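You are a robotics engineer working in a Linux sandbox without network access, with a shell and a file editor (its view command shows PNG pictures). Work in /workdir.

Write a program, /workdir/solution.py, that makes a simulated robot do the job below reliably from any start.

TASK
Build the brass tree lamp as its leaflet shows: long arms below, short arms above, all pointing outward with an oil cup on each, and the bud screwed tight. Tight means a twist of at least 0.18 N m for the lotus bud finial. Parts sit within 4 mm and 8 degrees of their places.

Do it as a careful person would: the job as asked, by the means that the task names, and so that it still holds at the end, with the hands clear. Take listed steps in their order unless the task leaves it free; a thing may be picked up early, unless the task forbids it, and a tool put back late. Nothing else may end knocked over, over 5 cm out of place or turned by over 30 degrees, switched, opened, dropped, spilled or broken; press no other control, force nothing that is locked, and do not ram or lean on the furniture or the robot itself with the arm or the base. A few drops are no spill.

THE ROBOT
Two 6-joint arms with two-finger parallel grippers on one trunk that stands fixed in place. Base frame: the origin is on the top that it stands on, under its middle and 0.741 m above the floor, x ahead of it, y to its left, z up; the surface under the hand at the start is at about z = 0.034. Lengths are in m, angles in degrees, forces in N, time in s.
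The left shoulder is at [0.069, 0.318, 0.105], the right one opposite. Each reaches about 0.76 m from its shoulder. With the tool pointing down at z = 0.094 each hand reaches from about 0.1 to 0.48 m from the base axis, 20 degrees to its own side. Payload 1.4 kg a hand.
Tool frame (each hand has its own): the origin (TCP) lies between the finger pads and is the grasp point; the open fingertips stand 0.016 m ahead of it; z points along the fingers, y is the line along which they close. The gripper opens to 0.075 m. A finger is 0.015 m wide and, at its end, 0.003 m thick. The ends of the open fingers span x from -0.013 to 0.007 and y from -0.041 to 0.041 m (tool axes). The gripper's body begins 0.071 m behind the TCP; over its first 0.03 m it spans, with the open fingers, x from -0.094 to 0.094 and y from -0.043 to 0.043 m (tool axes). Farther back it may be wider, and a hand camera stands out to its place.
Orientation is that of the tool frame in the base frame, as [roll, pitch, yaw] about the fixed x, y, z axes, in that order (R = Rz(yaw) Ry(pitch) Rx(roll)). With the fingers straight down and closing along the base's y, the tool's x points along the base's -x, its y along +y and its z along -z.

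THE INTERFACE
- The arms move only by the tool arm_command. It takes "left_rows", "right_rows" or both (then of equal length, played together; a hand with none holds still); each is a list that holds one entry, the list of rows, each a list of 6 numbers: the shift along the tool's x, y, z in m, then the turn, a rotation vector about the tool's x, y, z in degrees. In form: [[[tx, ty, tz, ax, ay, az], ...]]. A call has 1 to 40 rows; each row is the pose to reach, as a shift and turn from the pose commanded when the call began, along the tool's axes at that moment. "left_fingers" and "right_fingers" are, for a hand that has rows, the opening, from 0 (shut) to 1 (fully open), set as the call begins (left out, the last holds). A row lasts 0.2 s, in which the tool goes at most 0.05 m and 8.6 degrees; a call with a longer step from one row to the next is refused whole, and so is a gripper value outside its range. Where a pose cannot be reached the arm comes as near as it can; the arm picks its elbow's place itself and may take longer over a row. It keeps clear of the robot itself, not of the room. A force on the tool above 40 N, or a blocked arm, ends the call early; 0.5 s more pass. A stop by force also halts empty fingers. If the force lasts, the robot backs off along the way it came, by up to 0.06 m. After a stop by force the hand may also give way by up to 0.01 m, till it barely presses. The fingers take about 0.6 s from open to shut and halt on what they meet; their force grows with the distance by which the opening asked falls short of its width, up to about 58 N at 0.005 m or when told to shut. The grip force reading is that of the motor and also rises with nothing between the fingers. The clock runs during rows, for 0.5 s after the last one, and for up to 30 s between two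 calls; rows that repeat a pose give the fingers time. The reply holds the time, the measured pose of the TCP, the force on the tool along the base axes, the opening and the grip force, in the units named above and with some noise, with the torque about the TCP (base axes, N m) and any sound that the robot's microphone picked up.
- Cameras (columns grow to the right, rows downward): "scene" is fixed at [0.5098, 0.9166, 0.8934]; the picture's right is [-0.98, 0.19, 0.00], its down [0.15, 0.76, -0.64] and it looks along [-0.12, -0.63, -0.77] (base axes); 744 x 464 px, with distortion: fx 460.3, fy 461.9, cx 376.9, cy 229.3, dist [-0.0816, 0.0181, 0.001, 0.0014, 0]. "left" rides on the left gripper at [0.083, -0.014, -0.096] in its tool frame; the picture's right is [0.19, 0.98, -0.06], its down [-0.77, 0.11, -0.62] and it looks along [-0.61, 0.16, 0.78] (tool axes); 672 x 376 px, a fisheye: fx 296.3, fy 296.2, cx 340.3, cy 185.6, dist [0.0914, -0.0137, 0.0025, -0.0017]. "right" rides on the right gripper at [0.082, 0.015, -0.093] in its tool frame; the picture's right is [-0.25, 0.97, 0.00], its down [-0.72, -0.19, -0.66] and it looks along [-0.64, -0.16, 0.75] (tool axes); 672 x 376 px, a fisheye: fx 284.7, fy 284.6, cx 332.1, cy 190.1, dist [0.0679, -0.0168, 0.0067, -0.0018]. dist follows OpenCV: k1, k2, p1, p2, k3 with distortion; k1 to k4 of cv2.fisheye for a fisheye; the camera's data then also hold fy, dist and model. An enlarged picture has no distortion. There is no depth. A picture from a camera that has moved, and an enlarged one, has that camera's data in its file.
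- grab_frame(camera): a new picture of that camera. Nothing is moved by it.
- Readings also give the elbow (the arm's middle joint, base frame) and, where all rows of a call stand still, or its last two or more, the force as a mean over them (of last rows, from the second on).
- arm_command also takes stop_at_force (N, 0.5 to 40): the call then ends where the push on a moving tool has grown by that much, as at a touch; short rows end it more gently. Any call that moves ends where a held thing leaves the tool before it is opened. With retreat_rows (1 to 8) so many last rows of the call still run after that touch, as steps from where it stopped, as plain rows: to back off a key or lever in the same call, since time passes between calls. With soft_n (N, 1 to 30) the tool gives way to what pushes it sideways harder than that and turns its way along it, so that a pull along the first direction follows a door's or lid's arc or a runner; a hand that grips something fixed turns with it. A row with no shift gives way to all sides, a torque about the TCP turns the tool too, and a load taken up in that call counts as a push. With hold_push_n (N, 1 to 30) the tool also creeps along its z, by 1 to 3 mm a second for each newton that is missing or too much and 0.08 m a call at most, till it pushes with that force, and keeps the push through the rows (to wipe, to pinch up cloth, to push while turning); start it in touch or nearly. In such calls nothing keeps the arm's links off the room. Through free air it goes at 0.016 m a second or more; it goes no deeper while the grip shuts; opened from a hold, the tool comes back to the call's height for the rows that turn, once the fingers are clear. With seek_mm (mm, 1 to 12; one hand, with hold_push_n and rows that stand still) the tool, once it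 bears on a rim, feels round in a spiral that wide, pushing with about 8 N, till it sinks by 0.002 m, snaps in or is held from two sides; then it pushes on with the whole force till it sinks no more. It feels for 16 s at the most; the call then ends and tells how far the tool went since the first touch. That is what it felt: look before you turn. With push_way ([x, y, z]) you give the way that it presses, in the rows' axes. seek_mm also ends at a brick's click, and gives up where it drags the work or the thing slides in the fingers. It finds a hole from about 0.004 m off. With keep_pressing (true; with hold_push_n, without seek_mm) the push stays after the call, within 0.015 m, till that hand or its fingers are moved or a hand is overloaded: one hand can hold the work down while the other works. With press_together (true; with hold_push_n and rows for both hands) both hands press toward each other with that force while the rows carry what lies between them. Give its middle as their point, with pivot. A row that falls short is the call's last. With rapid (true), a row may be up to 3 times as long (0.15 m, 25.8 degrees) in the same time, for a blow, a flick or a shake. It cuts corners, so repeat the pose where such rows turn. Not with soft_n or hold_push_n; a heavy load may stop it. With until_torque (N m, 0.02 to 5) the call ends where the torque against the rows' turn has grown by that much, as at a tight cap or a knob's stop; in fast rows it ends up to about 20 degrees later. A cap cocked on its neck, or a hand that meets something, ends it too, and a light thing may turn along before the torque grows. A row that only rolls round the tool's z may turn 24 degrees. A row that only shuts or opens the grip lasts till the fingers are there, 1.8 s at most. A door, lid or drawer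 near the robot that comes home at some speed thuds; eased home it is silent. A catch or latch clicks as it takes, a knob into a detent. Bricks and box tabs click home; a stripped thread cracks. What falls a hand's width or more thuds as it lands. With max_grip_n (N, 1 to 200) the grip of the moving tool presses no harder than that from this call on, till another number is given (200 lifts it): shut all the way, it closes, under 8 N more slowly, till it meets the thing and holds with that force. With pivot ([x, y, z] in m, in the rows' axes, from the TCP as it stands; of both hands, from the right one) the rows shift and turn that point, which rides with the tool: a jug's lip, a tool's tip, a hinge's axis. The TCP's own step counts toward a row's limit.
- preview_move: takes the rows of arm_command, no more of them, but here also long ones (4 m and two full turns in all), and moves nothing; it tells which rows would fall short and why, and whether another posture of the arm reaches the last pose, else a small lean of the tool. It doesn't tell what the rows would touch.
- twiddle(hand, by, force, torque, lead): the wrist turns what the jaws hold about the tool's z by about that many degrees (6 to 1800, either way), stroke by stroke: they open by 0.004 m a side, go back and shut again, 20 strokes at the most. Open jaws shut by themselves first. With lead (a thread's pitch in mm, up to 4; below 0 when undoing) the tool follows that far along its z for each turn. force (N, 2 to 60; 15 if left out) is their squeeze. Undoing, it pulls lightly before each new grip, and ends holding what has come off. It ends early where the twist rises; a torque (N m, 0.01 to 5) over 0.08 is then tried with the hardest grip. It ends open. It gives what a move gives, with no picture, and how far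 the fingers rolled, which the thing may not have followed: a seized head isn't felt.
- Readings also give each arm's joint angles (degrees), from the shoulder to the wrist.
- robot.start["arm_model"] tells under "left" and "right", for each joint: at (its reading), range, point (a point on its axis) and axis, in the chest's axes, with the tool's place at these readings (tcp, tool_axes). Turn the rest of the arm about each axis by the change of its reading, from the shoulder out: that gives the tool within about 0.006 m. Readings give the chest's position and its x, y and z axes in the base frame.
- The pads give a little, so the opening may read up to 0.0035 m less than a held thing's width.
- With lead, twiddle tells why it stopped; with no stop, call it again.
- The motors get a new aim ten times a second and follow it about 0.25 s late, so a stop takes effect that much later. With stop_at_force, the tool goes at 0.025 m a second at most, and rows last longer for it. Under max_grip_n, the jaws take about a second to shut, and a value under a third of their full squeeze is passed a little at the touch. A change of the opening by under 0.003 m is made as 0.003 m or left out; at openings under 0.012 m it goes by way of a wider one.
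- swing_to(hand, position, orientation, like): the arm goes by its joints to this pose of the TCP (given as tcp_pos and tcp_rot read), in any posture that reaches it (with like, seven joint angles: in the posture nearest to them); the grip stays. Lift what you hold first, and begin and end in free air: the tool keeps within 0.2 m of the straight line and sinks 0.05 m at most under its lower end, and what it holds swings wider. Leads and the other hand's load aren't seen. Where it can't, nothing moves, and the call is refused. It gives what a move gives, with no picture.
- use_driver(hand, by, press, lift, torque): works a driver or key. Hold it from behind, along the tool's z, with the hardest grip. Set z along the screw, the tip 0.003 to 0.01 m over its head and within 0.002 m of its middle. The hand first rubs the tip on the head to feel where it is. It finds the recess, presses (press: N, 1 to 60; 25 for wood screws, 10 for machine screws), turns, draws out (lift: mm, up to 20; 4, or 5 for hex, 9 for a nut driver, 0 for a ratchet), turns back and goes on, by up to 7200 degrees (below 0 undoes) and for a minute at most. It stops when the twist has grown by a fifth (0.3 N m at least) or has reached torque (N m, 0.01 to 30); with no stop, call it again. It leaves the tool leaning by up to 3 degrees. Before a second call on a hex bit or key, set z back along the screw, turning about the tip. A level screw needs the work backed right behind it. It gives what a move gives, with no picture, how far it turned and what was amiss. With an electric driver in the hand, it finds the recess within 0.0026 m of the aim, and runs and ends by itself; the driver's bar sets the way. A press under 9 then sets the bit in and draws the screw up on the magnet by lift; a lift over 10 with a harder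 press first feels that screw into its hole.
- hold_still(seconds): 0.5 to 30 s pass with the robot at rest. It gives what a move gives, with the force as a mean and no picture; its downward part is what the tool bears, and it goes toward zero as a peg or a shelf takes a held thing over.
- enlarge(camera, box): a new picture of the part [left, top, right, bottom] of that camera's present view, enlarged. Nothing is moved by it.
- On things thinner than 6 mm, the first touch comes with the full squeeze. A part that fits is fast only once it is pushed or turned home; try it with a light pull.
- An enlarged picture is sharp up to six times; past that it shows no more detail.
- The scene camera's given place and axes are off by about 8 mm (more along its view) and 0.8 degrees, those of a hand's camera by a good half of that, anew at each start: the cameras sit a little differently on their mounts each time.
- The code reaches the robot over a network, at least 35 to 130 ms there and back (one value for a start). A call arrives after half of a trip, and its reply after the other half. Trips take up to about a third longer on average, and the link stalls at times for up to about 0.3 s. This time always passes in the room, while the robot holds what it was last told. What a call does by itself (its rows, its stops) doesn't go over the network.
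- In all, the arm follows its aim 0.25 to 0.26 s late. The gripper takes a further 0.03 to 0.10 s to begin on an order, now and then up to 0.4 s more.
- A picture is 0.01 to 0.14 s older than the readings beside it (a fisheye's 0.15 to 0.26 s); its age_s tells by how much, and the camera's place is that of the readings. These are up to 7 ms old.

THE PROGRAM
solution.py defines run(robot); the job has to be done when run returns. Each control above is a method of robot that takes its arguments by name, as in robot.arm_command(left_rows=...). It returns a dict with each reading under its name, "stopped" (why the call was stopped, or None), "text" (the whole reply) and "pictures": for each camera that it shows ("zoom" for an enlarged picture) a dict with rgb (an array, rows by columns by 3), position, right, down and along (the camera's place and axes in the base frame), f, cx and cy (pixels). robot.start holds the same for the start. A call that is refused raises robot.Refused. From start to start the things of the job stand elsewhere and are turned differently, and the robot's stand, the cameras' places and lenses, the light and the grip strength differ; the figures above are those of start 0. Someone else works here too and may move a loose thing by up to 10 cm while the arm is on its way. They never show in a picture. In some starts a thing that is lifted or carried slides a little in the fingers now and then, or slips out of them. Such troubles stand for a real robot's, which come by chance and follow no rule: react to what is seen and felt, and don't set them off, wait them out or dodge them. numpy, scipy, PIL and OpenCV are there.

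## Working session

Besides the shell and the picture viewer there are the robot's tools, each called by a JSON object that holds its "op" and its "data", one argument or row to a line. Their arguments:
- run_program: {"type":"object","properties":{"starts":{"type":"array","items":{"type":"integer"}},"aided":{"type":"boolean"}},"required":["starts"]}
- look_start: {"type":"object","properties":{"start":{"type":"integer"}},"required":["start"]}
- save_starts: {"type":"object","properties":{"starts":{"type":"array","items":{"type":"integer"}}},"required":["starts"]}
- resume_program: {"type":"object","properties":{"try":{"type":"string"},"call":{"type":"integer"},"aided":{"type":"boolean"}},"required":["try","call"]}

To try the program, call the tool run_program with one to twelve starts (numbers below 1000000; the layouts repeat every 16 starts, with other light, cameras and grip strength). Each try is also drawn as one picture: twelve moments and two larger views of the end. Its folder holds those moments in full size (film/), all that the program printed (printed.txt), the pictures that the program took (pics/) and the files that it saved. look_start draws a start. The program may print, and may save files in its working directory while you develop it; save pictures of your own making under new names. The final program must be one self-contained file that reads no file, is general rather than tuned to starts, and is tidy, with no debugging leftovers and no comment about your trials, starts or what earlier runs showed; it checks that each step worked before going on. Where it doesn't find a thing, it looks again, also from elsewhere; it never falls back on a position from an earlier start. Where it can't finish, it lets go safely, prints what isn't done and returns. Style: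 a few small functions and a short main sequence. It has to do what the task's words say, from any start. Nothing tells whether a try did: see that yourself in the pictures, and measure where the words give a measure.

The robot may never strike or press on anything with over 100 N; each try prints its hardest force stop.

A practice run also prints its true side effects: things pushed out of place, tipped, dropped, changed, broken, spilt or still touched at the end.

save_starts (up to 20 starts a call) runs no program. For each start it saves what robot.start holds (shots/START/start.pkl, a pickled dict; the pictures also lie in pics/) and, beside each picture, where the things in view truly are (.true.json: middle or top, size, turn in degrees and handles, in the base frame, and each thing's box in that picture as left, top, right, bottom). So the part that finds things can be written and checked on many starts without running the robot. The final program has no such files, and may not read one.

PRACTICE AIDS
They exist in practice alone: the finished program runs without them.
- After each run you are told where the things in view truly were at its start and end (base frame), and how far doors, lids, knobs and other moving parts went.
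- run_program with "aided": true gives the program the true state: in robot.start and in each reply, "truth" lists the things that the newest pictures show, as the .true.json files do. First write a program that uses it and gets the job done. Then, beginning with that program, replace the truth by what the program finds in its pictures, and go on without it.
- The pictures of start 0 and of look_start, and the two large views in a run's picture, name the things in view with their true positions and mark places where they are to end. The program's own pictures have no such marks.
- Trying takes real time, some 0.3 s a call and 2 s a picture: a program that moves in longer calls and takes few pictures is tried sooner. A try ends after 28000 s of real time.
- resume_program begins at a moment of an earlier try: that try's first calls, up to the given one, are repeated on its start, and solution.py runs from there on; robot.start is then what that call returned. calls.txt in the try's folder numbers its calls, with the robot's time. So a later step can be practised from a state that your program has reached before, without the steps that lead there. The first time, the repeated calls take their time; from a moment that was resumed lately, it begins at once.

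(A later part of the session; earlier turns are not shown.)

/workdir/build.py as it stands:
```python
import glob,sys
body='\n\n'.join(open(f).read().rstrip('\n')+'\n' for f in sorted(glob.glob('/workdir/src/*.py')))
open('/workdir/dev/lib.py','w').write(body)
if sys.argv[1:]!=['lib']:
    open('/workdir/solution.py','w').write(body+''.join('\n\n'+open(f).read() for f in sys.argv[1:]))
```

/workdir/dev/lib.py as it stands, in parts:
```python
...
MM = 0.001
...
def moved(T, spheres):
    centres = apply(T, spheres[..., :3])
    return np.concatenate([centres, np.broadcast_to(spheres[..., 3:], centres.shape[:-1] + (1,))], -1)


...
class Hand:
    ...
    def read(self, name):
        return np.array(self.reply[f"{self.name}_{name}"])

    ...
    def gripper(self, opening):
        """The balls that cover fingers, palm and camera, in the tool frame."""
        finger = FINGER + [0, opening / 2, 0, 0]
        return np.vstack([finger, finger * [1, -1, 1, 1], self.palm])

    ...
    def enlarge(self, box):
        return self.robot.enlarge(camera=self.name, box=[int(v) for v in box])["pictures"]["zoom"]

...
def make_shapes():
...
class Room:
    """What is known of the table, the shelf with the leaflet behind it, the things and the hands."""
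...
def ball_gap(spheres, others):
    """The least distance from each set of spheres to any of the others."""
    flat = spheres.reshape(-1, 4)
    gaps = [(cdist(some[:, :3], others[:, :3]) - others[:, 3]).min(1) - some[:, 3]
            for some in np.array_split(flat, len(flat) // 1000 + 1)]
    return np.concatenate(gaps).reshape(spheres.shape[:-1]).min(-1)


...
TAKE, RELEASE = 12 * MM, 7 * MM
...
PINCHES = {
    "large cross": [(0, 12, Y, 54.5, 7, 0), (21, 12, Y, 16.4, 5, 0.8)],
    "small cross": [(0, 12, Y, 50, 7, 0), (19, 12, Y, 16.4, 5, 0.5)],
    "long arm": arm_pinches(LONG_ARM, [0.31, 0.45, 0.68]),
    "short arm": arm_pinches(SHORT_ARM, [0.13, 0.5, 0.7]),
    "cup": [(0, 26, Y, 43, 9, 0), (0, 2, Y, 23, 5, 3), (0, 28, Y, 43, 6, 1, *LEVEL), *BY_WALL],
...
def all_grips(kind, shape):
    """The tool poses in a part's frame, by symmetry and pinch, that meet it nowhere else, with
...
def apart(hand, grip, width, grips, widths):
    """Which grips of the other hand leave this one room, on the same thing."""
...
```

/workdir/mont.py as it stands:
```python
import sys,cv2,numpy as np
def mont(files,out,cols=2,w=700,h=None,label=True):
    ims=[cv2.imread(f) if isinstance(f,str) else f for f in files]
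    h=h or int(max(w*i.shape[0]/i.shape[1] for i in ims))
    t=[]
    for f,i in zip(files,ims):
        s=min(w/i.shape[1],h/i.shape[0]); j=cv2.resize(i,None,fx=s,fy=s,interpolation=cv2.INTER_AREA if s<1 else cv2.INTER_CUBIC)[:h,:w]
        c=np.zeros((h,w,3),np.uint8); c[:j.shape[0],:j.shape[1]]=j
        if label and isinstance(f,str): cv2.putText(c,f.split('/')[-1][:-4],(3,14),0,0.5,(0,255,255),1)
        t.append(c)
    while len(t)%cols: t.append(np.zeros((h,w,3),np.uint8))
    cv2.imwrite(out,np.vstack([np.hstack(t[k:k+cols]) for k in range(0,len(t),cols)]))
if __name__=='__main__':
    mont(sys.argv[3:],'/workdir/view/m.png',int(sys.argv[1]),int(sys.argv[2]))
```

View /workdir/view/m.png

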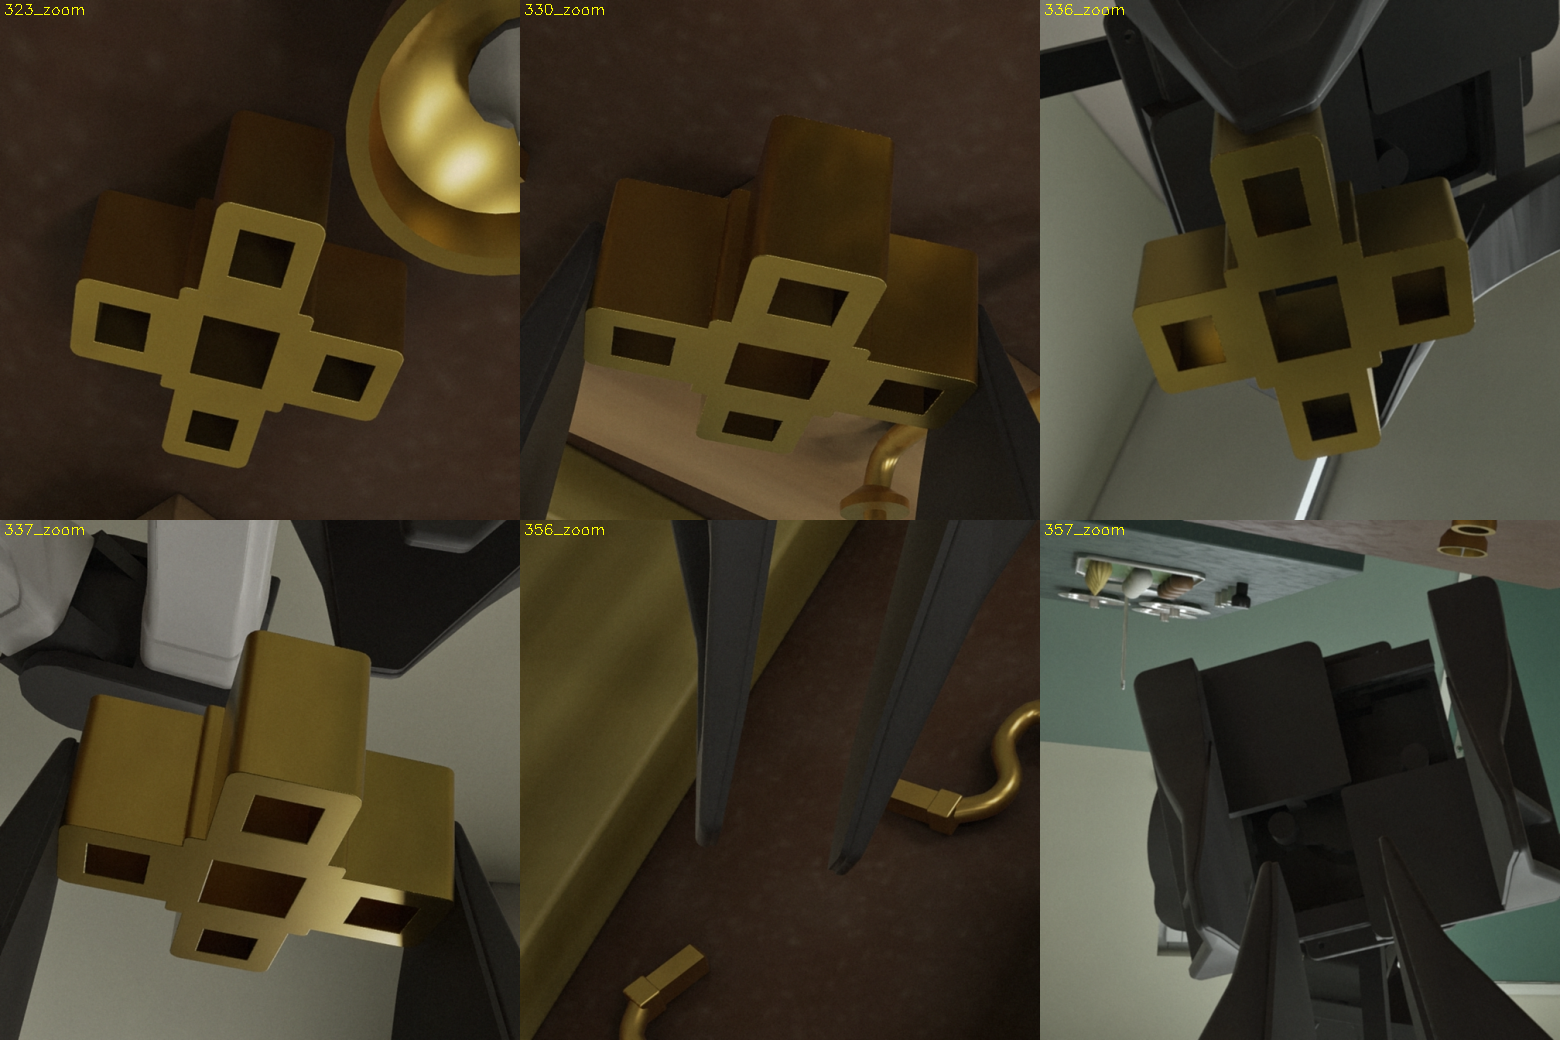

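```bash
cd /workdir; cat > solution.py <<'E'
def run(robot):
    print(robot.start["text"])
    for c in ("scene","left","right"):
        robot.grab_frame(camera=c)
    robot.enlarge(camera="scene", box=[330,0,560,200])
E
```

```text
(no output)
```

{"op": "resume_program", "data": {
  "try": "054_start118",
  "call": 305,
  "aided": true
}}

```text
start 118: the program ran to its end; ended at 580 s after 4 calls; force stops 0; side effects: tl large cross is still touched; picture: runs/055_start118/film.png
truly, at the start (base frame, m): lamp foot middle [0.257, 0.356, 0.085], turned 64.0 degrees; large cross middle [0.472, 0.185, 0.004], turned -3.0 degrees; long lamp arm middle [0.514, 0.472, 0.001], turned -81.0 degrees; oil cup middle [0.56, 0.334, 0.009], turned 103.0 degrees; long lamp arm middle [0.824, 0.425, 0.001], turned -100.0 degrees; oil cup middle [0.41, 0.221, 0.009], turned -64.0 degrees; long lamp arm middle [0.581, 0.249, 0.024], turned -23.0 degrees; oil cup middle [0.575, 0.565, 0.009], turned 162.0 degrees; long lamp arm middle [0.547, 0.065, 0.001], turned -58.0 degrees; oil cup middle [0.743, 0.464, 0.009], turned -140.0 degrees; small cross middle [0.368, 0.455, 0.004], turned -130.0 degrees; short lamp arm middle [0.212, 0.19, 0.001], turned 174.0 degrees; oil cup middle [0.395, 0.068, 0.009], turned -39.0 degrees; short lamp arm middle [0.412, -0.107, 0.001], turned 113.0 degrees; oil cup middle [0.151, 0.241, 0.009], turned -114.0 degrees; short lamp arm middle [0.169, -0.025, 0.001], turned -130.0 degrees
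truly, at the end (base frame, m): lamp foot middle [0.338, 0.239, 0.085], turned 103.0 degrees; large cross middle [0.197, 0.053, 0.319], turned -159.0 degrees; long lamp arm middle [0.514, 0.472, 0.001], turned -81.0 degrees; oil cup middle [0.56, 0.334, 0.009], turned 103.0 degrees; long lamp arm middle [0.577, 0.431, 0.001], turned -85.0 degrees; oil cup middle [0.42, 0.213, 0.009], turned -51.0 degrees; long lamp arm middle [0.581, 0.249, 0.024], turned -23.0 degrees; oil cup middle [0.575, 0.565, 0.009], turned 162.0 degrees; long lamp arm middle [0.547, 0.065, 0.001], turned -58.0 degrees; oil cup middle [0.432, -0.013, 0.009], turned 145.0 degrees; small cross middle [0.368, 0.455, 0.004], turned -130.0 degrees; short lamp arm middle [0.212, 0.19, 0.001], turned 174.0 degrees; oil cup middle [0.395, 0.068, 0.009], turned -39.0 degrees; short lamp arm middle [0.412, -0.107, 0.001], turned 113.0 degrees; oil cup middle [0.151, 0.241, 0.009], turned -114.0 degrees; short lamp arm middle [0.169, -0.025, 0.001], turned -130.0 degrees
time_s: 579.6
left_tcp_pos: [0.1971, 0.0634, 0.3233]
left_tcp_rot: [84.0, 22.4, -1.0]
left_ft_force: [-0.9, 0.6, -1.2]
left_mean force: [0.13, 0.23, -0.95]
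left_torque: [-0.02, 0.06, 0.03]
left_opening: 0.0548
left_grip_force: 51.1
left_joint angles: [37.2, -56.9, 0.0, 146.1, -8.2, 38.8, -60.5]
left_elbow: [-0.1, 0.4213, 0.2491]
right_tcp_pos: [0.2028, 0.0492, 0.3484]
right_tcp_rot: [52.8, 66.3, 161.5]
right_ft_force: [0.7, 0.5, 0.5]
right_mean force: [1.01, 0.34, 0.13]
right_torque: [-0.02, 0.0, -0.01]
right_opening: 0.0195
right_grip_force: 51.4
right_joint angles: [42.6, -11.5, 0.0, 127.1, -55.1, 29.6, 45.4]
right_elbow: [0.0361, -0.322, 0.364]
right joints allow a turn about the tool's z of: [70.0, -150.0]
chest position: [0.0001, 0.0001, 0.105]
chest axes: [[1.0, 0.0, 0.0], [0.0, 1.0, 0.0], [0.0, 0.0, 1.0]]
```

{"op": "resume_program", "data": {
  "try": "054_start118",
  "call": 307,
  "aided": true
}}

```text
start 118: the program ran to its end; ended at 582 s after 4 calls; force stops 0; side effects: tl large cross is still touched; picture: runs/056_start118/film.png
truly, at the start (base frame, m): lamp foot middle [0.257, 0.356, 0.085], turned 64.0 degrees; large cross middle [0.472, 0.185, 0.004], turned -3.0 degrees; long lamp arm middle [0.514, 0.472, 0.001], turned -81.0 degrees; oil cup middle [0.56, 0.334, 0.009], turned 103.0 degrees; long lamp arm middle [0.824, 0.425, 0.001], turned -100.0 degrees; oil cup middle [0.41, 0.221, 0.009], turned -64.0 degrees; long lamp arm middle [0.581, 0.249, 0.024], turned -23.0 degrees; oil cup middle [0.575, 0.565, 0.009], turned 162.0 degrees; long lamp arm middle [0.547, 0.065, 0.001], turned -58.0 degrees; oil cup middle [0.743, 0.464, 0.009], turned -140.0 degrees; small cross middle [0.368, 0.455, 0.004], turned -130.0 degrees; short lamp arm middle [0.212, 0.19, 0.001], turned 174.0 degrees; oil cup middle [0.395, 0.068, 0.009], turned -39.0 degrees; short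 lamp arm middle [0.412, -0.107, 0.001], turned 113.0 degrees; oil cup middle [0.151, 0.241, 0.009], turned -114.0 degrees; short lamp arm middle [0.169, -0.025, 0.001], turned -130.0 degrees
truly, at the end (base frame, m): lamp foot middle [0.338, 0.239, 0.085], turned 103.0 degrees; large cross middle [0.196, 0.052, 0.312], turned -160.0 degrees; long lamp arm middle [0.514, 0.472, 0.001], turned -81.0 degrees; oil cup middle [0.56, 0.334, 0.009], turned 103.0 degrees; long lamp arm middle [0.577, 0.431, 0.001], turned -85.0 degrees; oil cup middle [0.42, 0.213, 0.009], turned -51.0 degrees; long lamp arm middle [0.581, 0.249, 0.024], turned -23.0 degrees; oil cup middle [0.575, 0.565, 0.009], turned 162.0 degrees; long lamp arm middle [0.547, 0.065, 0.001], turned -58.0 degrees; oil cup middle [0.432, -0.013, 0.009], turned 145.0 degrees; small cross middle [0.368, 0.455, 0.004], turned -130.0 degrees; short lamp arm middle [0.212, 0.19, 0.001], turned 174.0 degrees; oil cup middle [0.395, 0.068, 0.009], turned -39.0 degrees; short lamp arm middle [0.412, -0.107, 0.001], turned 113.0 degrees; oil cup middle [0.151, 0.241, 0.009], turned -114.0 degrees; short lamp arm middle [0.169, -0.025, 0.001], turned -130.0 degrees
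time_s: 581.5
left_tcp_pos: [0.198, 0.0638, 0.3192]
left_tcp_rot: [84.7, 23.1, -0.9]
left_ft_force: [-1.1, -0.9, -1.4]
left_mean force: [0.12, -1.53, -1.41]
left_torque: [0.02, 0.0, -0.02]
left_opening: 0.064
left_grip_force: 1.4
left_joint angles: [36.7, -56.8, 0.0, 146.2, -7.4, 38.2, -60.5]
left_elbow: [-0.101, 0.4203, 0.2501]
right_tcp_pos: [0.2036, 0.0494, 0.349]
right_tcp_rot: [52.9, 65.9, 161.2]
right_ft_force: [0.1, 1.5, -0.2]
right_mean force: [0.33, 1.41, -0.23]
right_torque: [-0.01, 0.03, 0.01]
right_opening: 0.0195
right_grip_force: 51.4
right_joint angles: [42.6, -11.6, 0.0, 127.1, -55.0, 30.1, 45.6]
right_elbow: [0.0361, -0.322, 0.364]
left joints allow a turn about the tool's z of: [50.0, -170.0]
chest position: [0.0001, 0.0001, 0.105]
chest axes: [[1.0, 0.0, 0.0], [0.0, 1.0, 0.0], [0.0, 0.0, 1.0]]
```

{"op": "resume_program", "data": {
  "try": "054_start118",
  "call": 308,
  "aided": true
}}

```text
start 118: the program ran to its end; ended at 583 s after 4 calls; force stops 1, the hardest at 53 N; side effects: tl large cross is still touched; picture: runs/057_start118/film.png
truly, at the start (base frame, m): lamp foot middle [0.257, 0.356, 0.085], turned 64.0 degrees; large cross middle [0.472, 0.185, 0.004], turned -3.0 degrees; long lamp arm middle [0.514, 0.472, 0.001], turned -81.0 degrees; oil cup middle [0.56, 0.334, 0.009], turned 103.0 degrees; long lamp arm middle [0.824, 0.425, 0.001], turned -100.0 degrees; oil cup middle [0.41, 0.221, 0.009], turned -64.0 degrees; long lamp arm middle [0.581, 0.249, 0.024], turned -23.0 degrees; oil cup middle [0.575, 0.565, 0.009], turned 162.0 degrees; long lamp arm middle [0.547, 0.065, 0.001], turned -58.0 degrees; oil cup middle [0.743, 0.464, 0.009], turned -140.0 degrees; small cross middle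 [0.368, 0.455, 0.004], turned -130.0 degrees; short lamp arm middle [0.212, 0.19, 0.001], turned 174.0 degrees; oil cup middle [0.395, 0.068, 0.009], turned -39.0 degrees; short lamp arm middle [0.412, -0.107, 0.001], turned 113.0 degrees; oil cup middle [0.151, 0.241, 0.009], turned -114.0 degrees; short lamp arm middle [0.169, -0.025, 0.001], turned -130.0 degrees
truly, at the end (base frame, m): lamp foot middle [0.338, 0.239, 0.085], turned 103.0 degrees; large cross middle [0.191, 0.065, 0.297], turned -161.0 degrees; long lamp arm middle [0.514, 0.472, 0.001], turned -81.0 degrees; oil cup middle [0.56, 0.334, 0.009], turned 103.0 degrees; long lamp arm middle [0.577, 0.431, 0.001], turned -85.0 degrees; oil cup middle [0.42, 0.213, 0.009], turned -51.0 degrees; long lamp arm middle [0.581, 0.249, 0.024], turned -23.0 degrees; oil cup middle [0.575, 0.565, 0.009], turned 162.0 degrees; long lamp arm middle [0.547, 0.065, 0.001], turned -58.0 degrees; oil cup middle [0.432, -0.013, 0.009], turned 145.0 degrees; small cross middle [0.368, 0.455, 0.004], turned -130.0 degrees; short lamp arm middle [0.212, 0.19, 0.001], turned 174.0 degrees; oil cup middle [0.395, 0.068, 0.009], turned -39.0 degrees; short lamp arm middle [0.412, -0.107, 0.001], turned 113.0 degrees; oil cup middle [0.151, 0.241, 0.009], turned -114.0 degrees; short lamp arm middle [0.169, -0.025, 0.001], turned -130.0 degrees
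time_s: 582.8
left_tcp_pos: [0.1932, 0.0778, 0.3046]
left_tcp_rot: [86.4, 26.7, -2.4]
left_ft_force: [0.0, -3.3, -1.0]
left_torque: [0.05, 0.02, -0.14]
left_opening: 0.064
left_grip_force: 1.1
left_joint angles: [29.5, -59.1, 0.0, 147.8, -5.4, 28.9, -57.4]
left_elbow: [-0.12, 0.4019, 0.241]
right_tcp_pos: [0.2032, 0.0596, 0.3354]
right_tcp_rot: [60.7, 64.2, 168.0]
right_ft_force: [0.2, 3.1, -0.1]
right_torque: [0.02, 0.05, 0.09]
right_opening: 0.0172
right_grip_force: 51.1
right_joint angles: [44.3, -10.9, 0.0, 127.2, -50.2, 31.7, 43.5]
right_elbow: [0.0389, -0.321, 0.3639]
left joints allow a turn about the tool's z of: [60.0, -170.0]
chest position: [0.0001, 0.0001, 0.105]
chest axes: [[1.0, 0.0, 0.0], [0.0, 1.0, 0.0], [0.0, 0.0, 1.0]]
stops so far: 1, the hardest at 53 N
stopped in row 4 (left hand): the force on the tool passed its limit at 53 N (the readings are from after the stop) (hand on the other arm); the commanded pose is now the measured one
```

```bash
cd /workdir; python3 build.py; ls runs/055_start118/pics | grep png; python3 mont.py 2 780 runs/055_start118/pics/*_left.png runs/055_start118/pics/*_right.png runs/056_start118/pics/*_left.png runs/056_start118/pics/*_right.png runs/057_start118/pics/*_left.png runs/057_start118/pics/*_right.png
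```

```text
345_scene.png
346_left.png
347_right.png
348_zoom.png
```

View /workdir/view/m.png

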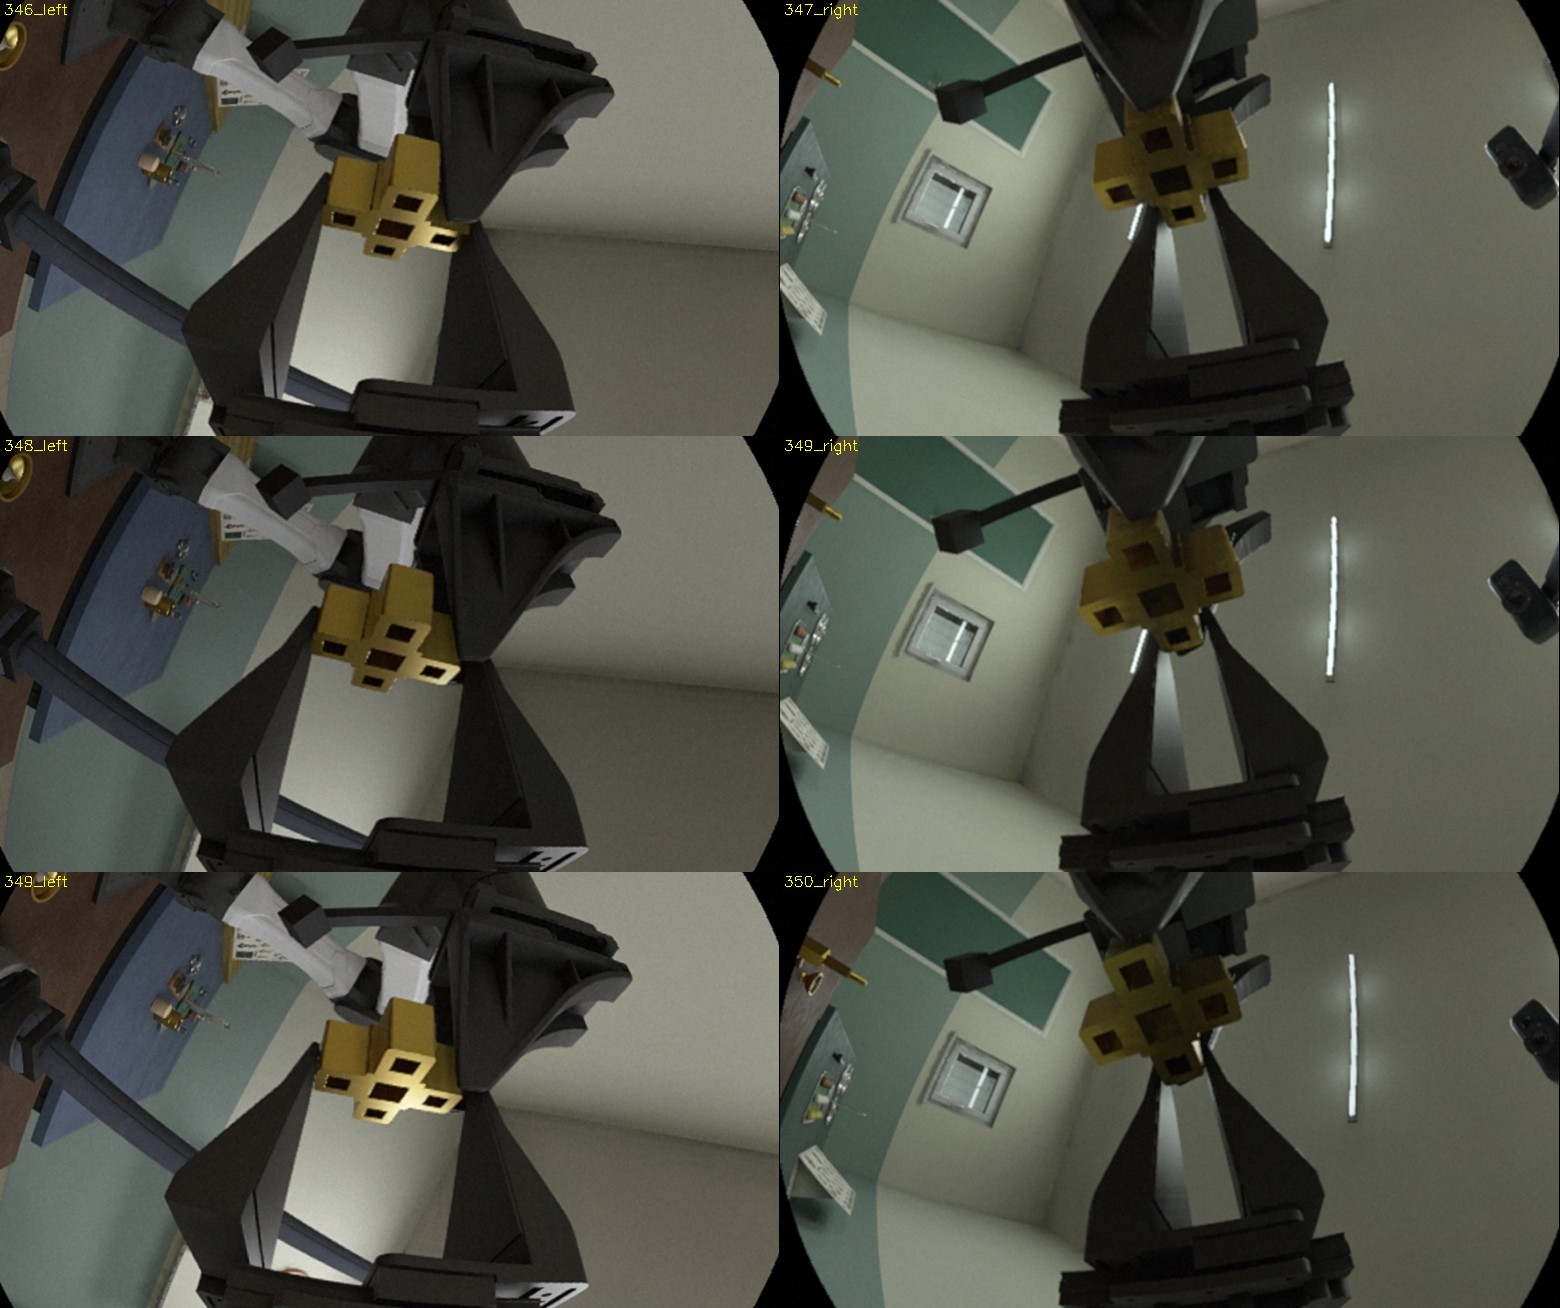

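```bash
cd /workdir; md5sum solution.py solution_final_054.py.bak; ls -la view/m.png
```

```text
f754b79f4c6ea93723f91d62bb846a34  solution.py
f754b79f4c6ea93723f91d62bb846a34  solution_final_054.py.bak
-rw-r--r-- 1 agent agent 2642732 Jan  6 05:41 view/m.png
```

```bash
cd /workdir/dev; python3 - <<'E'
exec(open('lib.py').read())
import pickle,time
class R: pass
r=R();r.start=pickle.load(open('/workdir/shots/6/start.pkl','rb'))
room=Room(r);shapes=make_shapes()
L,Rr=room.hands
def padded(hand, opening):
    s=hand.gripper(opening);return s+np.outer(s[:,3]>0.015,[0,0,0,0.012])
for kind in PINCHES:
    grips,widths,costs=all_grips(kind,shapes[kind])
    idx=np.random.default_rng(1).permutation(len(widths))[:25]
    G=[];t=time.time();lostall=0
    for i in idx:
        g,w=grips[0,i],widths[i]
        old=apart(L,g,w+2*MM,grips,widths)
        sub=grips[old];ws=np.broadcast_to(widths,old.shape)[old]
        if not len(sub): continue
        oth=np.array([np.vstack([padded(Rr,x),padded(Rr,x+TAKE)]) for x in ws])
        gap=ball_gap(moved(sub,oth),moved(g,np.vstack([padded(L,w),padded(L,w+2*MM+RELEASE)])))
        G+=list(gap*1e3);lostall+=not (gap>4*MM).any()
    G=np.array(G)
    print(kind,grips.shape[:2],'free before',len(G),'gap<4',(G<=4).sum(),'<3',(G<3).sum(),'<2',(G<2).sum(),'<0',(G<0).sum(),'givers left with none',lostall,'%.1fs'%(time.time()-t))
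E
grep -n "apart(" ../src/*.py
```

```text
large cross (4, 106) free before 2222 gap<4 294 <3 282 <2 218 <0 120 givers left with none 0 2.3s
small cross (4, 108) free before 2169 gap<4 292 <3 256 <2 216 <0 86 givers left with none 0 2.2s
long arm (1, 932) free before 7560 gap<4 219 <3 143 <2 94 <0 28 givers left with none 0 4.9s
short arm (1, 748) free before 5084 gap<4 479 <3 381 <2 284 <0 73 givers left with none 2 3.9s
cup (24, 76) free before 13002 gap<4 1679 <3 1199 <2 743 <0 131 givers left with none 0 8.7s
spacer (24, 132) free before 23943 gap<4 1760 <3 1162 <2 663 <0 103 givers left with none 0 15.7s
bud (24, 62) free before 9077 gap<4 897 <3 696 <2 519 <0 140 givers left with none 0 6.3s
../src/80_plan.py:121:def apart(hand, grip, width, grips, widths):
../src/80_plan.py:161:            free = apart(hand.mate, self.grips[0, i], self.widths[i], self.grips, self.widths).any(0)
../src/85_handle.py:67:    free = apart(giver, giver.grip, giver.opening + 2 * MM, plan.grips, plan.widths)
```

```bash
cd /workdir/src; cat 87_clear.py 88_screw.py; sed -n 1,30p 90_main.py; cat ../dev/dry.py ../dev/all.sh ../dev/main_c.py
```

```text
# ---------------------------------------------------------------- bringing parts within easy reach

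MIDDLE = 0.33 * X


def ease(room, thing, points):
    """How well places suit a thing. The lamp is best between the arms; a part at half an arm's
    reach, away from lamp, trunk, blocks and shelf."""
    def distance(place, enough=1):
        return norm((points - place)[..., :2], axis=-1).clip(0, enough)

    radius = np.minimum(*[distance(hand.stand[:3, 3]) for hand in room.hands])
    if thing.kind == "foot":
        return -distance(MIDDLE) - 2 * (0.32 - radius).clip(0)
    blocks = sum(distance(block.centre, 0.2) for block in room.blocks)
    return (distance(room.lamp[0].centre, 0.25) + distance(0, 0.25) + 0.4 * blocks
            - (np.abs(radius - 0.38) - 0.08).clip(0) - (points @ room.ahead - room.edge + 0.12).clip(0))


def put_down(room, hand, away_from=-Z):
    """Lay the held part, as flat as the grip allows, on a spot that stays free and easy to get at."""
    thing, count = hand.load, 4000
    places = (RNG.dirichlet([1, 1], count)[..., None] * RNG.choice(room.places, (count, 2))).sum(1)
    rest, tilts = RNG.integers(0, 2, count), RNG.choice([0, 0, 15, 40, 80], count)
    poses = (turn(Z, RNG.uniform(0, 360, count)) @ turn(Y, tilts) @ turn(Z, RNG.uniform(0, 360, count))
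             @ np.array([*rests(thing.kind, thing.shape)])[rest] @ shift(-thing.shape.bounds[:3]))
    poses = shift(places - np.outer(apply(poses, thing.shape.hull)[..., 2].min(1), Z)) @ poses
    later = bare(room, STEPS)
    later.things += room.loose
    space = Space(later, hand, -2 * MM, alone=True)
    gaps = space.clearance(moved(poses, thing.shape.balls + [0, 0, 0, 0.01]))
    costs = (effort(space, way_out(hand, poses @ hand.grip), hand.opening + TAKE) + np.where(gaps > 0, 0, np.inf)
             - 60 * gaps - 30 * ease(room, thing, places) - 40 * norm(places - away_from, axis=1).clip(0, 0.2)
             + 10 * rest * ("arm" not in thing.kind) + tilts * (0.5 - 10 * gaps))
    if np.isinf(costs.min()):
        raise Setback(f"the {thing.kind} cannot be laid down as it is held")
    reach(room, hand, poses[costs.argmin()] @ hand.grip)
    let_go(hand, hand.opening + TAKE)
    sight(room, [hand], {thing: level(thing, 3 * MM, 4, MM, 2)})


def touches(thing, hand, poses):
    """The way in which the shut fingers bear on a thing when lowered from each pose; 0 if they miss
    it, and less on an arm's dish, where they may tip it up."""
    tips, skin = hand.gripper(0)[hand.gripper(0)[:, 2] > -0.03], thing.skin
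    firm = np.interp(thing.shape.skin[:, 2:] * ("arm" in thing.kind), [0.022, 0.029, 0.031], [1, 0.8, 0])
    tree, normals = cKDTree(skin), np.zeros((len(poses), 3))
    for depth in np.arange(9, 0, -1) * MM:
        centres = apply(poses, tips[:, :3]) - depth * Z
        gaps, nearest = tree.query(centres, distance_upper_bound=8 * MM)
        closest = np.arange(len(poses)), (gaps - tips[:, 3]).argmin(1)
        met = (gaps - tips[:, 3])[closest] < 0.5 * MM
        normals[met] = unit(skin[nearest[closest][met]] - centres[closest][met]) * firm[nearest[closest][met]]
    return normals


def raked(hand, starts, way):
    """Tool poses along a way. As they come nearer, the fingers rear up about their tips."""
    tips = starts[..., None, :, :] @ shift(FINGERTIP * Z)
    nearer = (way * unit((hand.stand - tips)[..., :3, 3])).sum(-1, keepdims=True).clip(0, 0.1)
    rearing = 350 * nearer * np.cross(tips[..., 2, :3], Z)
    return shift(way) @ tips @ screw(np.concatenate([0 * rearing, rearing], -1)) @ shift(-FINGERTIP * Z)


def strokes(room, hand, thing, ways):
    """For each way of a thing, how surely a fingertip on it draws it along, and from which tool pose."""
    space, past = (Space(room, hand, -2 * MM, without, alone=True) for without in ([], resting_on(room, thing)))
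    starts = pokes(space, thing.cloud[thing.shape.cloud[:, 2] < (0.025 if "arm" in thing.kind else 0.035)] + 6 * MM * Z)
    starts = starts[np.isfinite(effort(space, way_up(hand, starts, 0.05), 0)
                                + effort(past, shift(-6 * MM * Z) @ starts[:, None], 0))]
    normals = np.array([touches(thing, hand, shift(3.5 * MM * off) @ starts) for off in (X, Y, -X, -Y)])
    for way in ways:
        pulls = unit(0.6 * unit(way[[1, -1]] - way[[0, -2]]) - Z)
        sure = np.interp(normals @ pulls.T, [0.5, 0.9], [0.3, 1]).prod(0).min(1)
        best = np.argsort(-sure)[:80]
        poses = raked(hand, starts[best], way[::-2] - 6 * MM * Z)
        costs = effort(past, np.concatenate([poses, way_up(hand, poses[:, 0], 0.05)], 1), 0)
        costs[space.clearance(moved(shift(6 * MM * Z - way[-1]) @ poses[:, 0], hand.gripper(0))) < 0] = np.inf
        yield max(zip(sure[best] / (1 + costs / 10), starts[best]), key=first, default=(0, None))


def best_stroke(room, thing):
    """The likely gain in ease, the hand, the tool's start and the way, in two legs, of the best
    stroke. An end that grazes the shelf just swings aside."""
    legs = turn(Z, RNG.uniform(0, 360, (1500, 2)))[..., :3, 0] * RNG.uniform(MM, 0.011, (1500, 2, 1))
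    ways, roomy = np.cumsum(legs.repeat(10, 1), 1), copy(room)
    roomy.edge += 0.025 * ("arm" in thing.kind)
    gains = ease(room, thing, thing.centre + ways[:, -1]) - ease(room, thing, thing.centre) - norm(legs, axis=2).sum(1)
    outline = moved(thing.pose, thing.shape.balls[::len(thing.shape.balls) // 150 + 1])
    gaps = Space(roomy, room.hands[0], without=resting_on(room, thing)).clearance(moved(shift(ways), outline))
    gains = (gaps.min(1) > 0) * (gains + gaps[:, -1] - 0.02 + 0.01 * room.failures * (thing.kind in PARTS))
    best = np.argsort(-gains)[np.arange(min(30, int(np.sum(gains > 0)**0.5)))**2]
    for i in best[:12 * (thing.kind in PARTS)]:
        gains[i] += 0.1 * handy(room, Thing(thing.kind, thing.shape, shift(ways[i, -1]) @ thing.pose))
    return max(((sure * gains[i], hand, start, ways[i]) for hand in room.hands
                for i, (sure, start) in zip(best, strokes(room, hand, thing, ways[best]))), key=first, default=[0])


def rake(hand, space, poses, force):
    """Bear down along the poses, with the soft joints wound up so that the wrist does not sink.
    Where a slip to the table would bring the gripper down on something, go in short steps and check."""
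    hand.glide(poses[0], tremble=False)
    trim, poses = hand.trim, through([*[poses[0]] * 5, *poses], 7 * MM, 5)
    drop = (poses[0] @ shift(FINGERTIP * Z))[2, 3] - space.floor
    risky = space.clearance(hand.body(hand.joints(shift(-drop * Z) @ poses[5:]), 0)) < 0
    for some in np.split(poses, 5 + np.flatnonzero(risky)[::2]):
        if space.clearance(hand.body(hand.joints(some[-1] @ inv(hand.goal) @ hand.pose), 0)) < -2 * MM:
            break
        weight = 6, (force + 2.5) / 9.81, FINGERTIP * Z
        hand.trim = trim + GIVE * gravity_torques(link_frames(hand.stand, hand.joints(some)), [weight])
        hand.press(some, force)
    hand.trim = trim


def drag(room, thing, hand, start, way):
    """Press a fingertip on the thing and draw it over the table."""
    travel(room, hand.mate, PARKED)
    hand.set_fingers(0)
    travel(room, hand, hand.joints(way_up(hand, start, 0.05)[-1]))
    spot, drawn = inv(thing.pose) @ start, resting_on(room, thing)
    glimpse(room, hand, thing, 2)
    hand.settle(start := shift((thing.pose @ spot - start)[:3, 3]) @ start)
    try:
        rake(hand, Space(room, hand, without=drawn), raked(hand, start, np.vstack([0 * Z, way]) - 6 * MM * Z),
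             8 if thing.kind == "foot" else 2)
    finally:
        for part in drawn:
            part.pose, part.lost = shift((hand.pose - start)[:3, 3] * [1, 1, 0]) @ part.pose, part is thing
        hand.glide(way_up(hand, hand.goal, 0.055)[-1])
        hand.forget_aim()


def shelve(room, thing):
    """Carry or drag a thing to an easier place, or else one of those that are in the way."""
    foot = room.lamp[0]
    goal = MIDDLE if thing is foot else nearest_hand(room, thing.centre).stand[:3, 3]
    way, more = unit((thing.centre - goal) * [1, 1, 0]), 0.01 * room.failures + 0.08 * (thing is foot)
    before = thing.centre - 0.08 * way
    near = {part: norm(part.centre - before) for part in room.loose if part is not thing}
    things = [thing] + [part for part in sorted(near, key=near.get) if near[part] < 0.12 + more]
    if thing is not foot and abs(np.cross(foot.centre - goal, way)[2]) < 0.08 + more:
        things.insert(1, foot)
    crowded = thing is not foot and np.isfinite(best_pick(bare(room, []), thing)[0])
    for may_drag, other in product([False, True] if crowded else [True], things):
        if other is not foot and (hold := best_pick(room, other))[0] < np.inf:
            pick(room, other, *hold[1:])
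            return put_down(room, hold[1], before)
        if may_drag and (stroke := best_stroke(room, other))[0] > MM:
            return drag(room, other, *stroke[1:])
    if foot in things[1:] and room.failures == 2:
        return shelve(room, foot)
    thing.lost = room.failures % 2 == 1
    raise Setback(f"no hand reaches the {thing.kind}")


def bare(room, steps):
    """The room as it would be without the loose parts, and with these steps done."""
    later = copy(room)
    later.things = [thing for thing in room.things if thing not in room.loose]
    for step in steps:
        for seat in free_seats(later, step):
            later.things.append(Thing(step.kind, room.shapes[step.kind], seat[0].pose @ seat[1], seat))
    return later


def next_seats(room, step):
    """The free seats, or only the one that its neighbours would make hard to reach."""
    seats, costs = free_seats(room, step), []
    for i in range(-len(seats), 0):
        last = bare(room, [step])
        seat = last.things.pop(i).seat
        costs.append(Plan(last, step, [seat]).least)
    return seats if max(costs) < 2.5 else [seats[np.argmax(costs)]]


def handy(room, thing):
    """Whether a hand would get at a part even when the lamp has grown up to it."""
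    later = bare(room, STEPS[:1 + max(i for i, step in enumerate(STEPS) if step.kind == thing.kind)])
    return headroom(later, thing) == OVER_PARTS and np.isfinite(best_pick(later, thing)[0])


def hemmed_in(room):
    """The things to move before building on: the bare foot if an arm's base crowds it, else parts."""
    if len(room.lamp) == 1 and ease(room, room.lamp[0], room.lamp[0].centre) < -0.38:
        return room.lamp
    for thing in room.loose:
        thing.handy = thing.handy or handy(room, thing)
    return [thing for thing in room.loose if not thing.handy]
# ---------------------------------------------------------------- screwing the bud down

SNUG, TIGHT = 0.1, 0.33  # N m


def turning_arc(room, hand, bud):
    """Tool poses, in the foot's frame, that turn the bud through a wide arc with a steep grip."""
    space, arcs = Space(room, hand, without=[bud], alone=True), []
    for tilt in range(20, 55, 5):
        grips = (turn(Z, np.arange(720, 0, -2)) @ shift(215 * MM * room.size * Z)
                 @ turn(Y, 180 - tilt) @ shift(3 * MM * X))
        runs = ndimage.label(effort(space, room.lamp[0].pose @ grips[:, None], 0.05) < 1.2)[0]
        arcs += [(min(np.sum(runs == k), 45) - tilt / 5, grips[runs == k][:60]) for k in set(runs) - {0}]
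    if not arcs:
        raise Setback("no hand can turn the bud")
    return max(arcs, key=first)[1]


def hold_down(room, hand, mate_at):
    """Press on the foot with the shut fingers, so that the lamp does not turn along."""
    space = Space(room, hand, alone=True, mate_at=mate_at)
    poses = pokes(space, apply(room.lamp[0].pose, loft(ROUND, [(60, 23)])[0] * MM * room.size))
    costs = effort(space, way_out(hand, poses), 0) + 2 * poses[:, 2, 2]
    if np.isinf(costs).all():
        raise Setback("no hand can hold the foot")
    hand.set_fingers(0)
    reach(room, hand, poses[costs.argmin()])
    hand.press([hand.goal] * 12, 10)
    hand.forget_aim()


def twist(hand, arc, gently):
    """One stroke. Gives the twist that the bud has borne."""
    hand.glide(arc[0])
    hand.set_fingers(0)
    if hand.opening < 0.02:
        raise Setback("the fingers missed the bud")
    helix, twists = shift(np.outer(np.linspace(0, -1.5 * MM, len(arc)), Z)) @ arc, [0, 0]
    if gently:
        for pose in helix:
            hand.play([pose])
            twists.append(hand.read("torque")[2])
            if min(twists[-2:]) > TIGHT:
                break
    else:
        hand.play(helix[2::3], until_torque=SNUG)
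        twists = [SNUG * bool(hand.reply["stopped"])]
    hand.set_fingers(hand.opening + TAKE)
    hand.anchor()
    hand.play(arc[norm(arc - hand.pose, axis=(1, 2)).argmin()::-3])
    return min(twists[-2:])


def screw_down(room):
    foot, bud = room.lamp[0], next(thing for thing in room.lamp if thing.kind == "bud")
    hand, (cross, place), borne = nearest_hand(room, bud.centre), bud.seat, 0
    grips = turning_arc(room, hand, bud)
    travel(room, hand, PARKED)
    hold_down(room, hand.mate, hand.joints(foot.pose @ grips[::8]))
    try:
        hand.set_fingers(WIDEST)
        travel(room, hand, hand.joints(foot.pose @ grips[0]))
        for count in range(60):
            if count % 6 == 0:
                sight(room, [hand], {bud: level(bud, 2 * MM, 0.1, 0.5 * MM, 0.3)})
            borne = twist(hand, shift((bud.centre - foot.centre) * [1, 1, 0]) @ foot.pose @ grips, borne >= SNUG)
            place[2, 3] = max(place[2, 3] - len(grips) / 180 * MM, 23 * MM * room.size)
            bud.pose[2, 3] = (cross.pose @ place)[2, 3]
            if borne > TIGHT:
                return borne
        raise Setback("the bud does not come tight")
    finally:
        hand.set_fingers(WIDEST)
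        let_go(hand.mate, 0)
# ---------------------------------------------------------------- keeping track, and the job

PARTS = ["large cross", "spacer", "small cross", "bud"] + 4 * ["long arm", "short arm", "cup", "cup"]
MOST_ROUNDS, MOST_FAILURES = 120, 12


def missing(room):
    return list((Counter(PARTS) - Counter(thing.kind for thing in room.things)).elements())


def steps_left(room):
    return [step for step in STEPS if free_seats(room, step)]


def first_look(room):
    """Calibrate the arms on the table's grain, and find the shelf, the foot and the parts."""
    find_shelf(room)
    views = survey(room)
    room.height = calibrate(room.hands, views)
    refine_shelf(room, views)
    volume, room.shapes = Volume(room, views, table_cells(room)), make_shapes()
    find(room, views, volume, ["foot"])
    if not room.things:
        raise Setback("the lamp's foot is not to be seen")
    room.size = room.things[0].shape.size
    room.shapes = {kind: shape.sized(room.size) for kind, shape in room.shapes.items()}
    volume.value = volume.value.clip(0, WOODY) / WOODY
    find(room, views, volume, ["large block", "small block"])
    if sum(block.quality > 0.55 for block in room.blocks) < 2 and room.failures < 2:
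        room.things.clear()
"""dry run of solution.py on the kinematic mock, without vision"""
from cached import *
import os,traceback
for f in sys.argv[1:]:
    os.makedirs(f'/tmp/dry_start{f}',exist_ok=True);os.chdir(f'/tmp/dry_start{f}')
    G={};exec(compile(open('/workdir/solution.py').read(),'/workdir/solution.py','exec'),G)
    def sight(room,hands,spreads,p=None):
        for t in spreads: t.lost=False
    _gr=G["grasp"]
    def grasp(hand,thing,g,w,**k):
        sf=hand.set_fingers;hand.set_fingers=lambda o:sf(.004 if thing.kind=="cup" and abs(g[2,1])>.5 else w);_gr(hand,thing,g,w);del hand.set_fingers
    def review(room):
        for t in room.lamp: t.lost=False
    _drag=G['drag']
    def drag(room,t,*a):
        _drag(room,t,*a);t.lost=False
    def twist(h,arc,g): h.glide(arc[0]);h.play(arc[::3]);return .4
    def look(*a): raise SystemExit('missing')
    G.update(glimpse=lambda room,h,t,d:sight(room,h,[t]),sight=sight,grasp=grasp,review_lamp=review,drag=drag,twist=twist,look_about=look)
    _sb=G['Setback'].__init__;ns=[0]
    def sb(self,*a):
        _sb(self,*a);fr=sys._getframe(1)
        while fr and 'room' not in fr.f_locals: fr=fr.f_back
        ns[0]+=1;G['save_state'](fr.f_locals['room'],f'sb{ns[0]}.pkl')
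        if ns[0]>14: raise SystemExit('too many')
    G['Setback'].__init__=sb;G['print']=lambda s,*a,**k:s.startswith('Setback') or print(s,*a,**k)
    m=Mock(pickle.load(open(f'/workdir/cache/{f}.pkl','rb'))['start']);t0=time.process_time()
    try: G['run'](m)
    except SystemExit as e: print(e)
    except Exception: print(traceback.format_exc(limit=-2)[-500:])
    L=open('log.txt').read()
    print('==',f,'cpu %.0f'%(time.process_time()-t0),'calls',m.calls,'rows',m.rows,{k:L.count(' '+k+' ')-L.count('glide '+k) for k in 'pick hand_over insert put_down drag'.split()},dict(Counter(l.split('SETBACK')[1] for l in L.split('\n') if 'SETBACK' in l)),flush=True)
#!/bin/bash
# usage: all.sh script.py  -> runs over all surveyed starts in two processes
export OMP_NUM_THREADS=1 OPENBLAS_NUM_THREADS=1
python3 $1 ${A:-6 12 16 17 18 19 20 21} > /tmp/o1 2>&1 & python3 $1 ${B:-23 24 26 27 29 30 31} > /tmp/o2 2>&1; wait; tail -c 3500 /tmp/o1; tail -c 3500 /tmp/o2
_run=run
def run(robot):
    global Room,first_look
    room=restore(robot);things=room.things;Room=lambda r:room
    room.places=np.array([(*t.centre[:2],room.height) for t in things])
    rise(room)
    _run(robot)
```

```bash
cd /workdir; python3 - <<E
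d='runs/054_start88/'
c=[l.split() for l in open(d+'calls.txt')]
s=''.join(l[3][0] for l in c)
for i in range(600,len(s),100): print(i+1,c[i][1],s[i:i+100])
E
```

```text
601 1085.3 aaaaaaaaaaaaaaaaeeaaeeaaaaeaaeaaeaaaaaeeaaaaaaeeaaaaaeeaaaaaaaeeaaaaeeaaaaaaaeeaaeeaaaaeaaeaaeaaaeea
701 1303.6 aaaaaeeaaeeaaaaeaaaaaeaaeaaeeaaaaaaeeaaeeaaaeaaaaeaaeaaaeeaaaaaaaaeeaaeeaaaeaaaeaaeaaaeeaeeaaaaaaeea
801 1513.3 aeeaaaaeaaeaaeaaaeeaaaaaaaaaaaaaaaaeeaaeeaaaaeaaaeaaeaaaeeaaaaaaaaaaaeeaaeeaaaeaaaaaeaaeaaaaeeaaaaaa
901 1714.5 aaaeeaaaaaeeaaaaaaaaaeeaaeeaaaaeaaaaeaaeaaaeeaaaaaaaaeeaaaaaaeeaaaaaaaaaaeeaaeeaaaeaaaeaaeaaaaaeeaaa
1001 1917.4 aaaaeeaaaeeaaaaaaaeeaaeeaaaaeaaaeaaeaaaeeaaaaaaaeeaaaaeeaaaaaaaeeaaaeeaaaaaaaaeeaaaaeeaaaaaaaeeaaaae
1101 2087.5 eaaaaaaaaeeaaaaaeeaaaaaaaaaeeaaaeeaaaaaaaeeaaaaaeeaaaaaaaaeeaaaeeaaaaaaeeaaeeaaaaaaaaeeaaeeaaaaaeaaa
1201 2275.7 eaaeaaaeeaaaaaaeeaaeeaaaaeaaaaeaaeaaaeeaaaaaaaeeaaeeaaaaeaaaeaaeaaaeeaaaaaaeeaaeeaaaeaaaeaaeaaeeaeea
1301 2472.0 aaaaaeeaaeeaaaeaaaeaaeaaaaaeeaaaaaaaaaeeaaaaaeeaaaaaaaaaaaaeeaaeeaaaaaaaaaaaaaaeaaaaaaaaaaaaaaaaaaaa
1401 2696.2 aaaaaaaaaaeaaaaaaaaaaaaaaaaaaaaaaaaaaaaaaeaaaaaaaaaaaaaaaaaaaaaaaaaaaaaaeaaaaaaaaaaaaaaaaaaaaaaaaaaa
1501 2942.5 aaaeaaaaaaaaasaaaaaaaaaaaaaaaaaaaaaaasaaeeeaeeeaeeeaaeeeaeeeaeeea
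```

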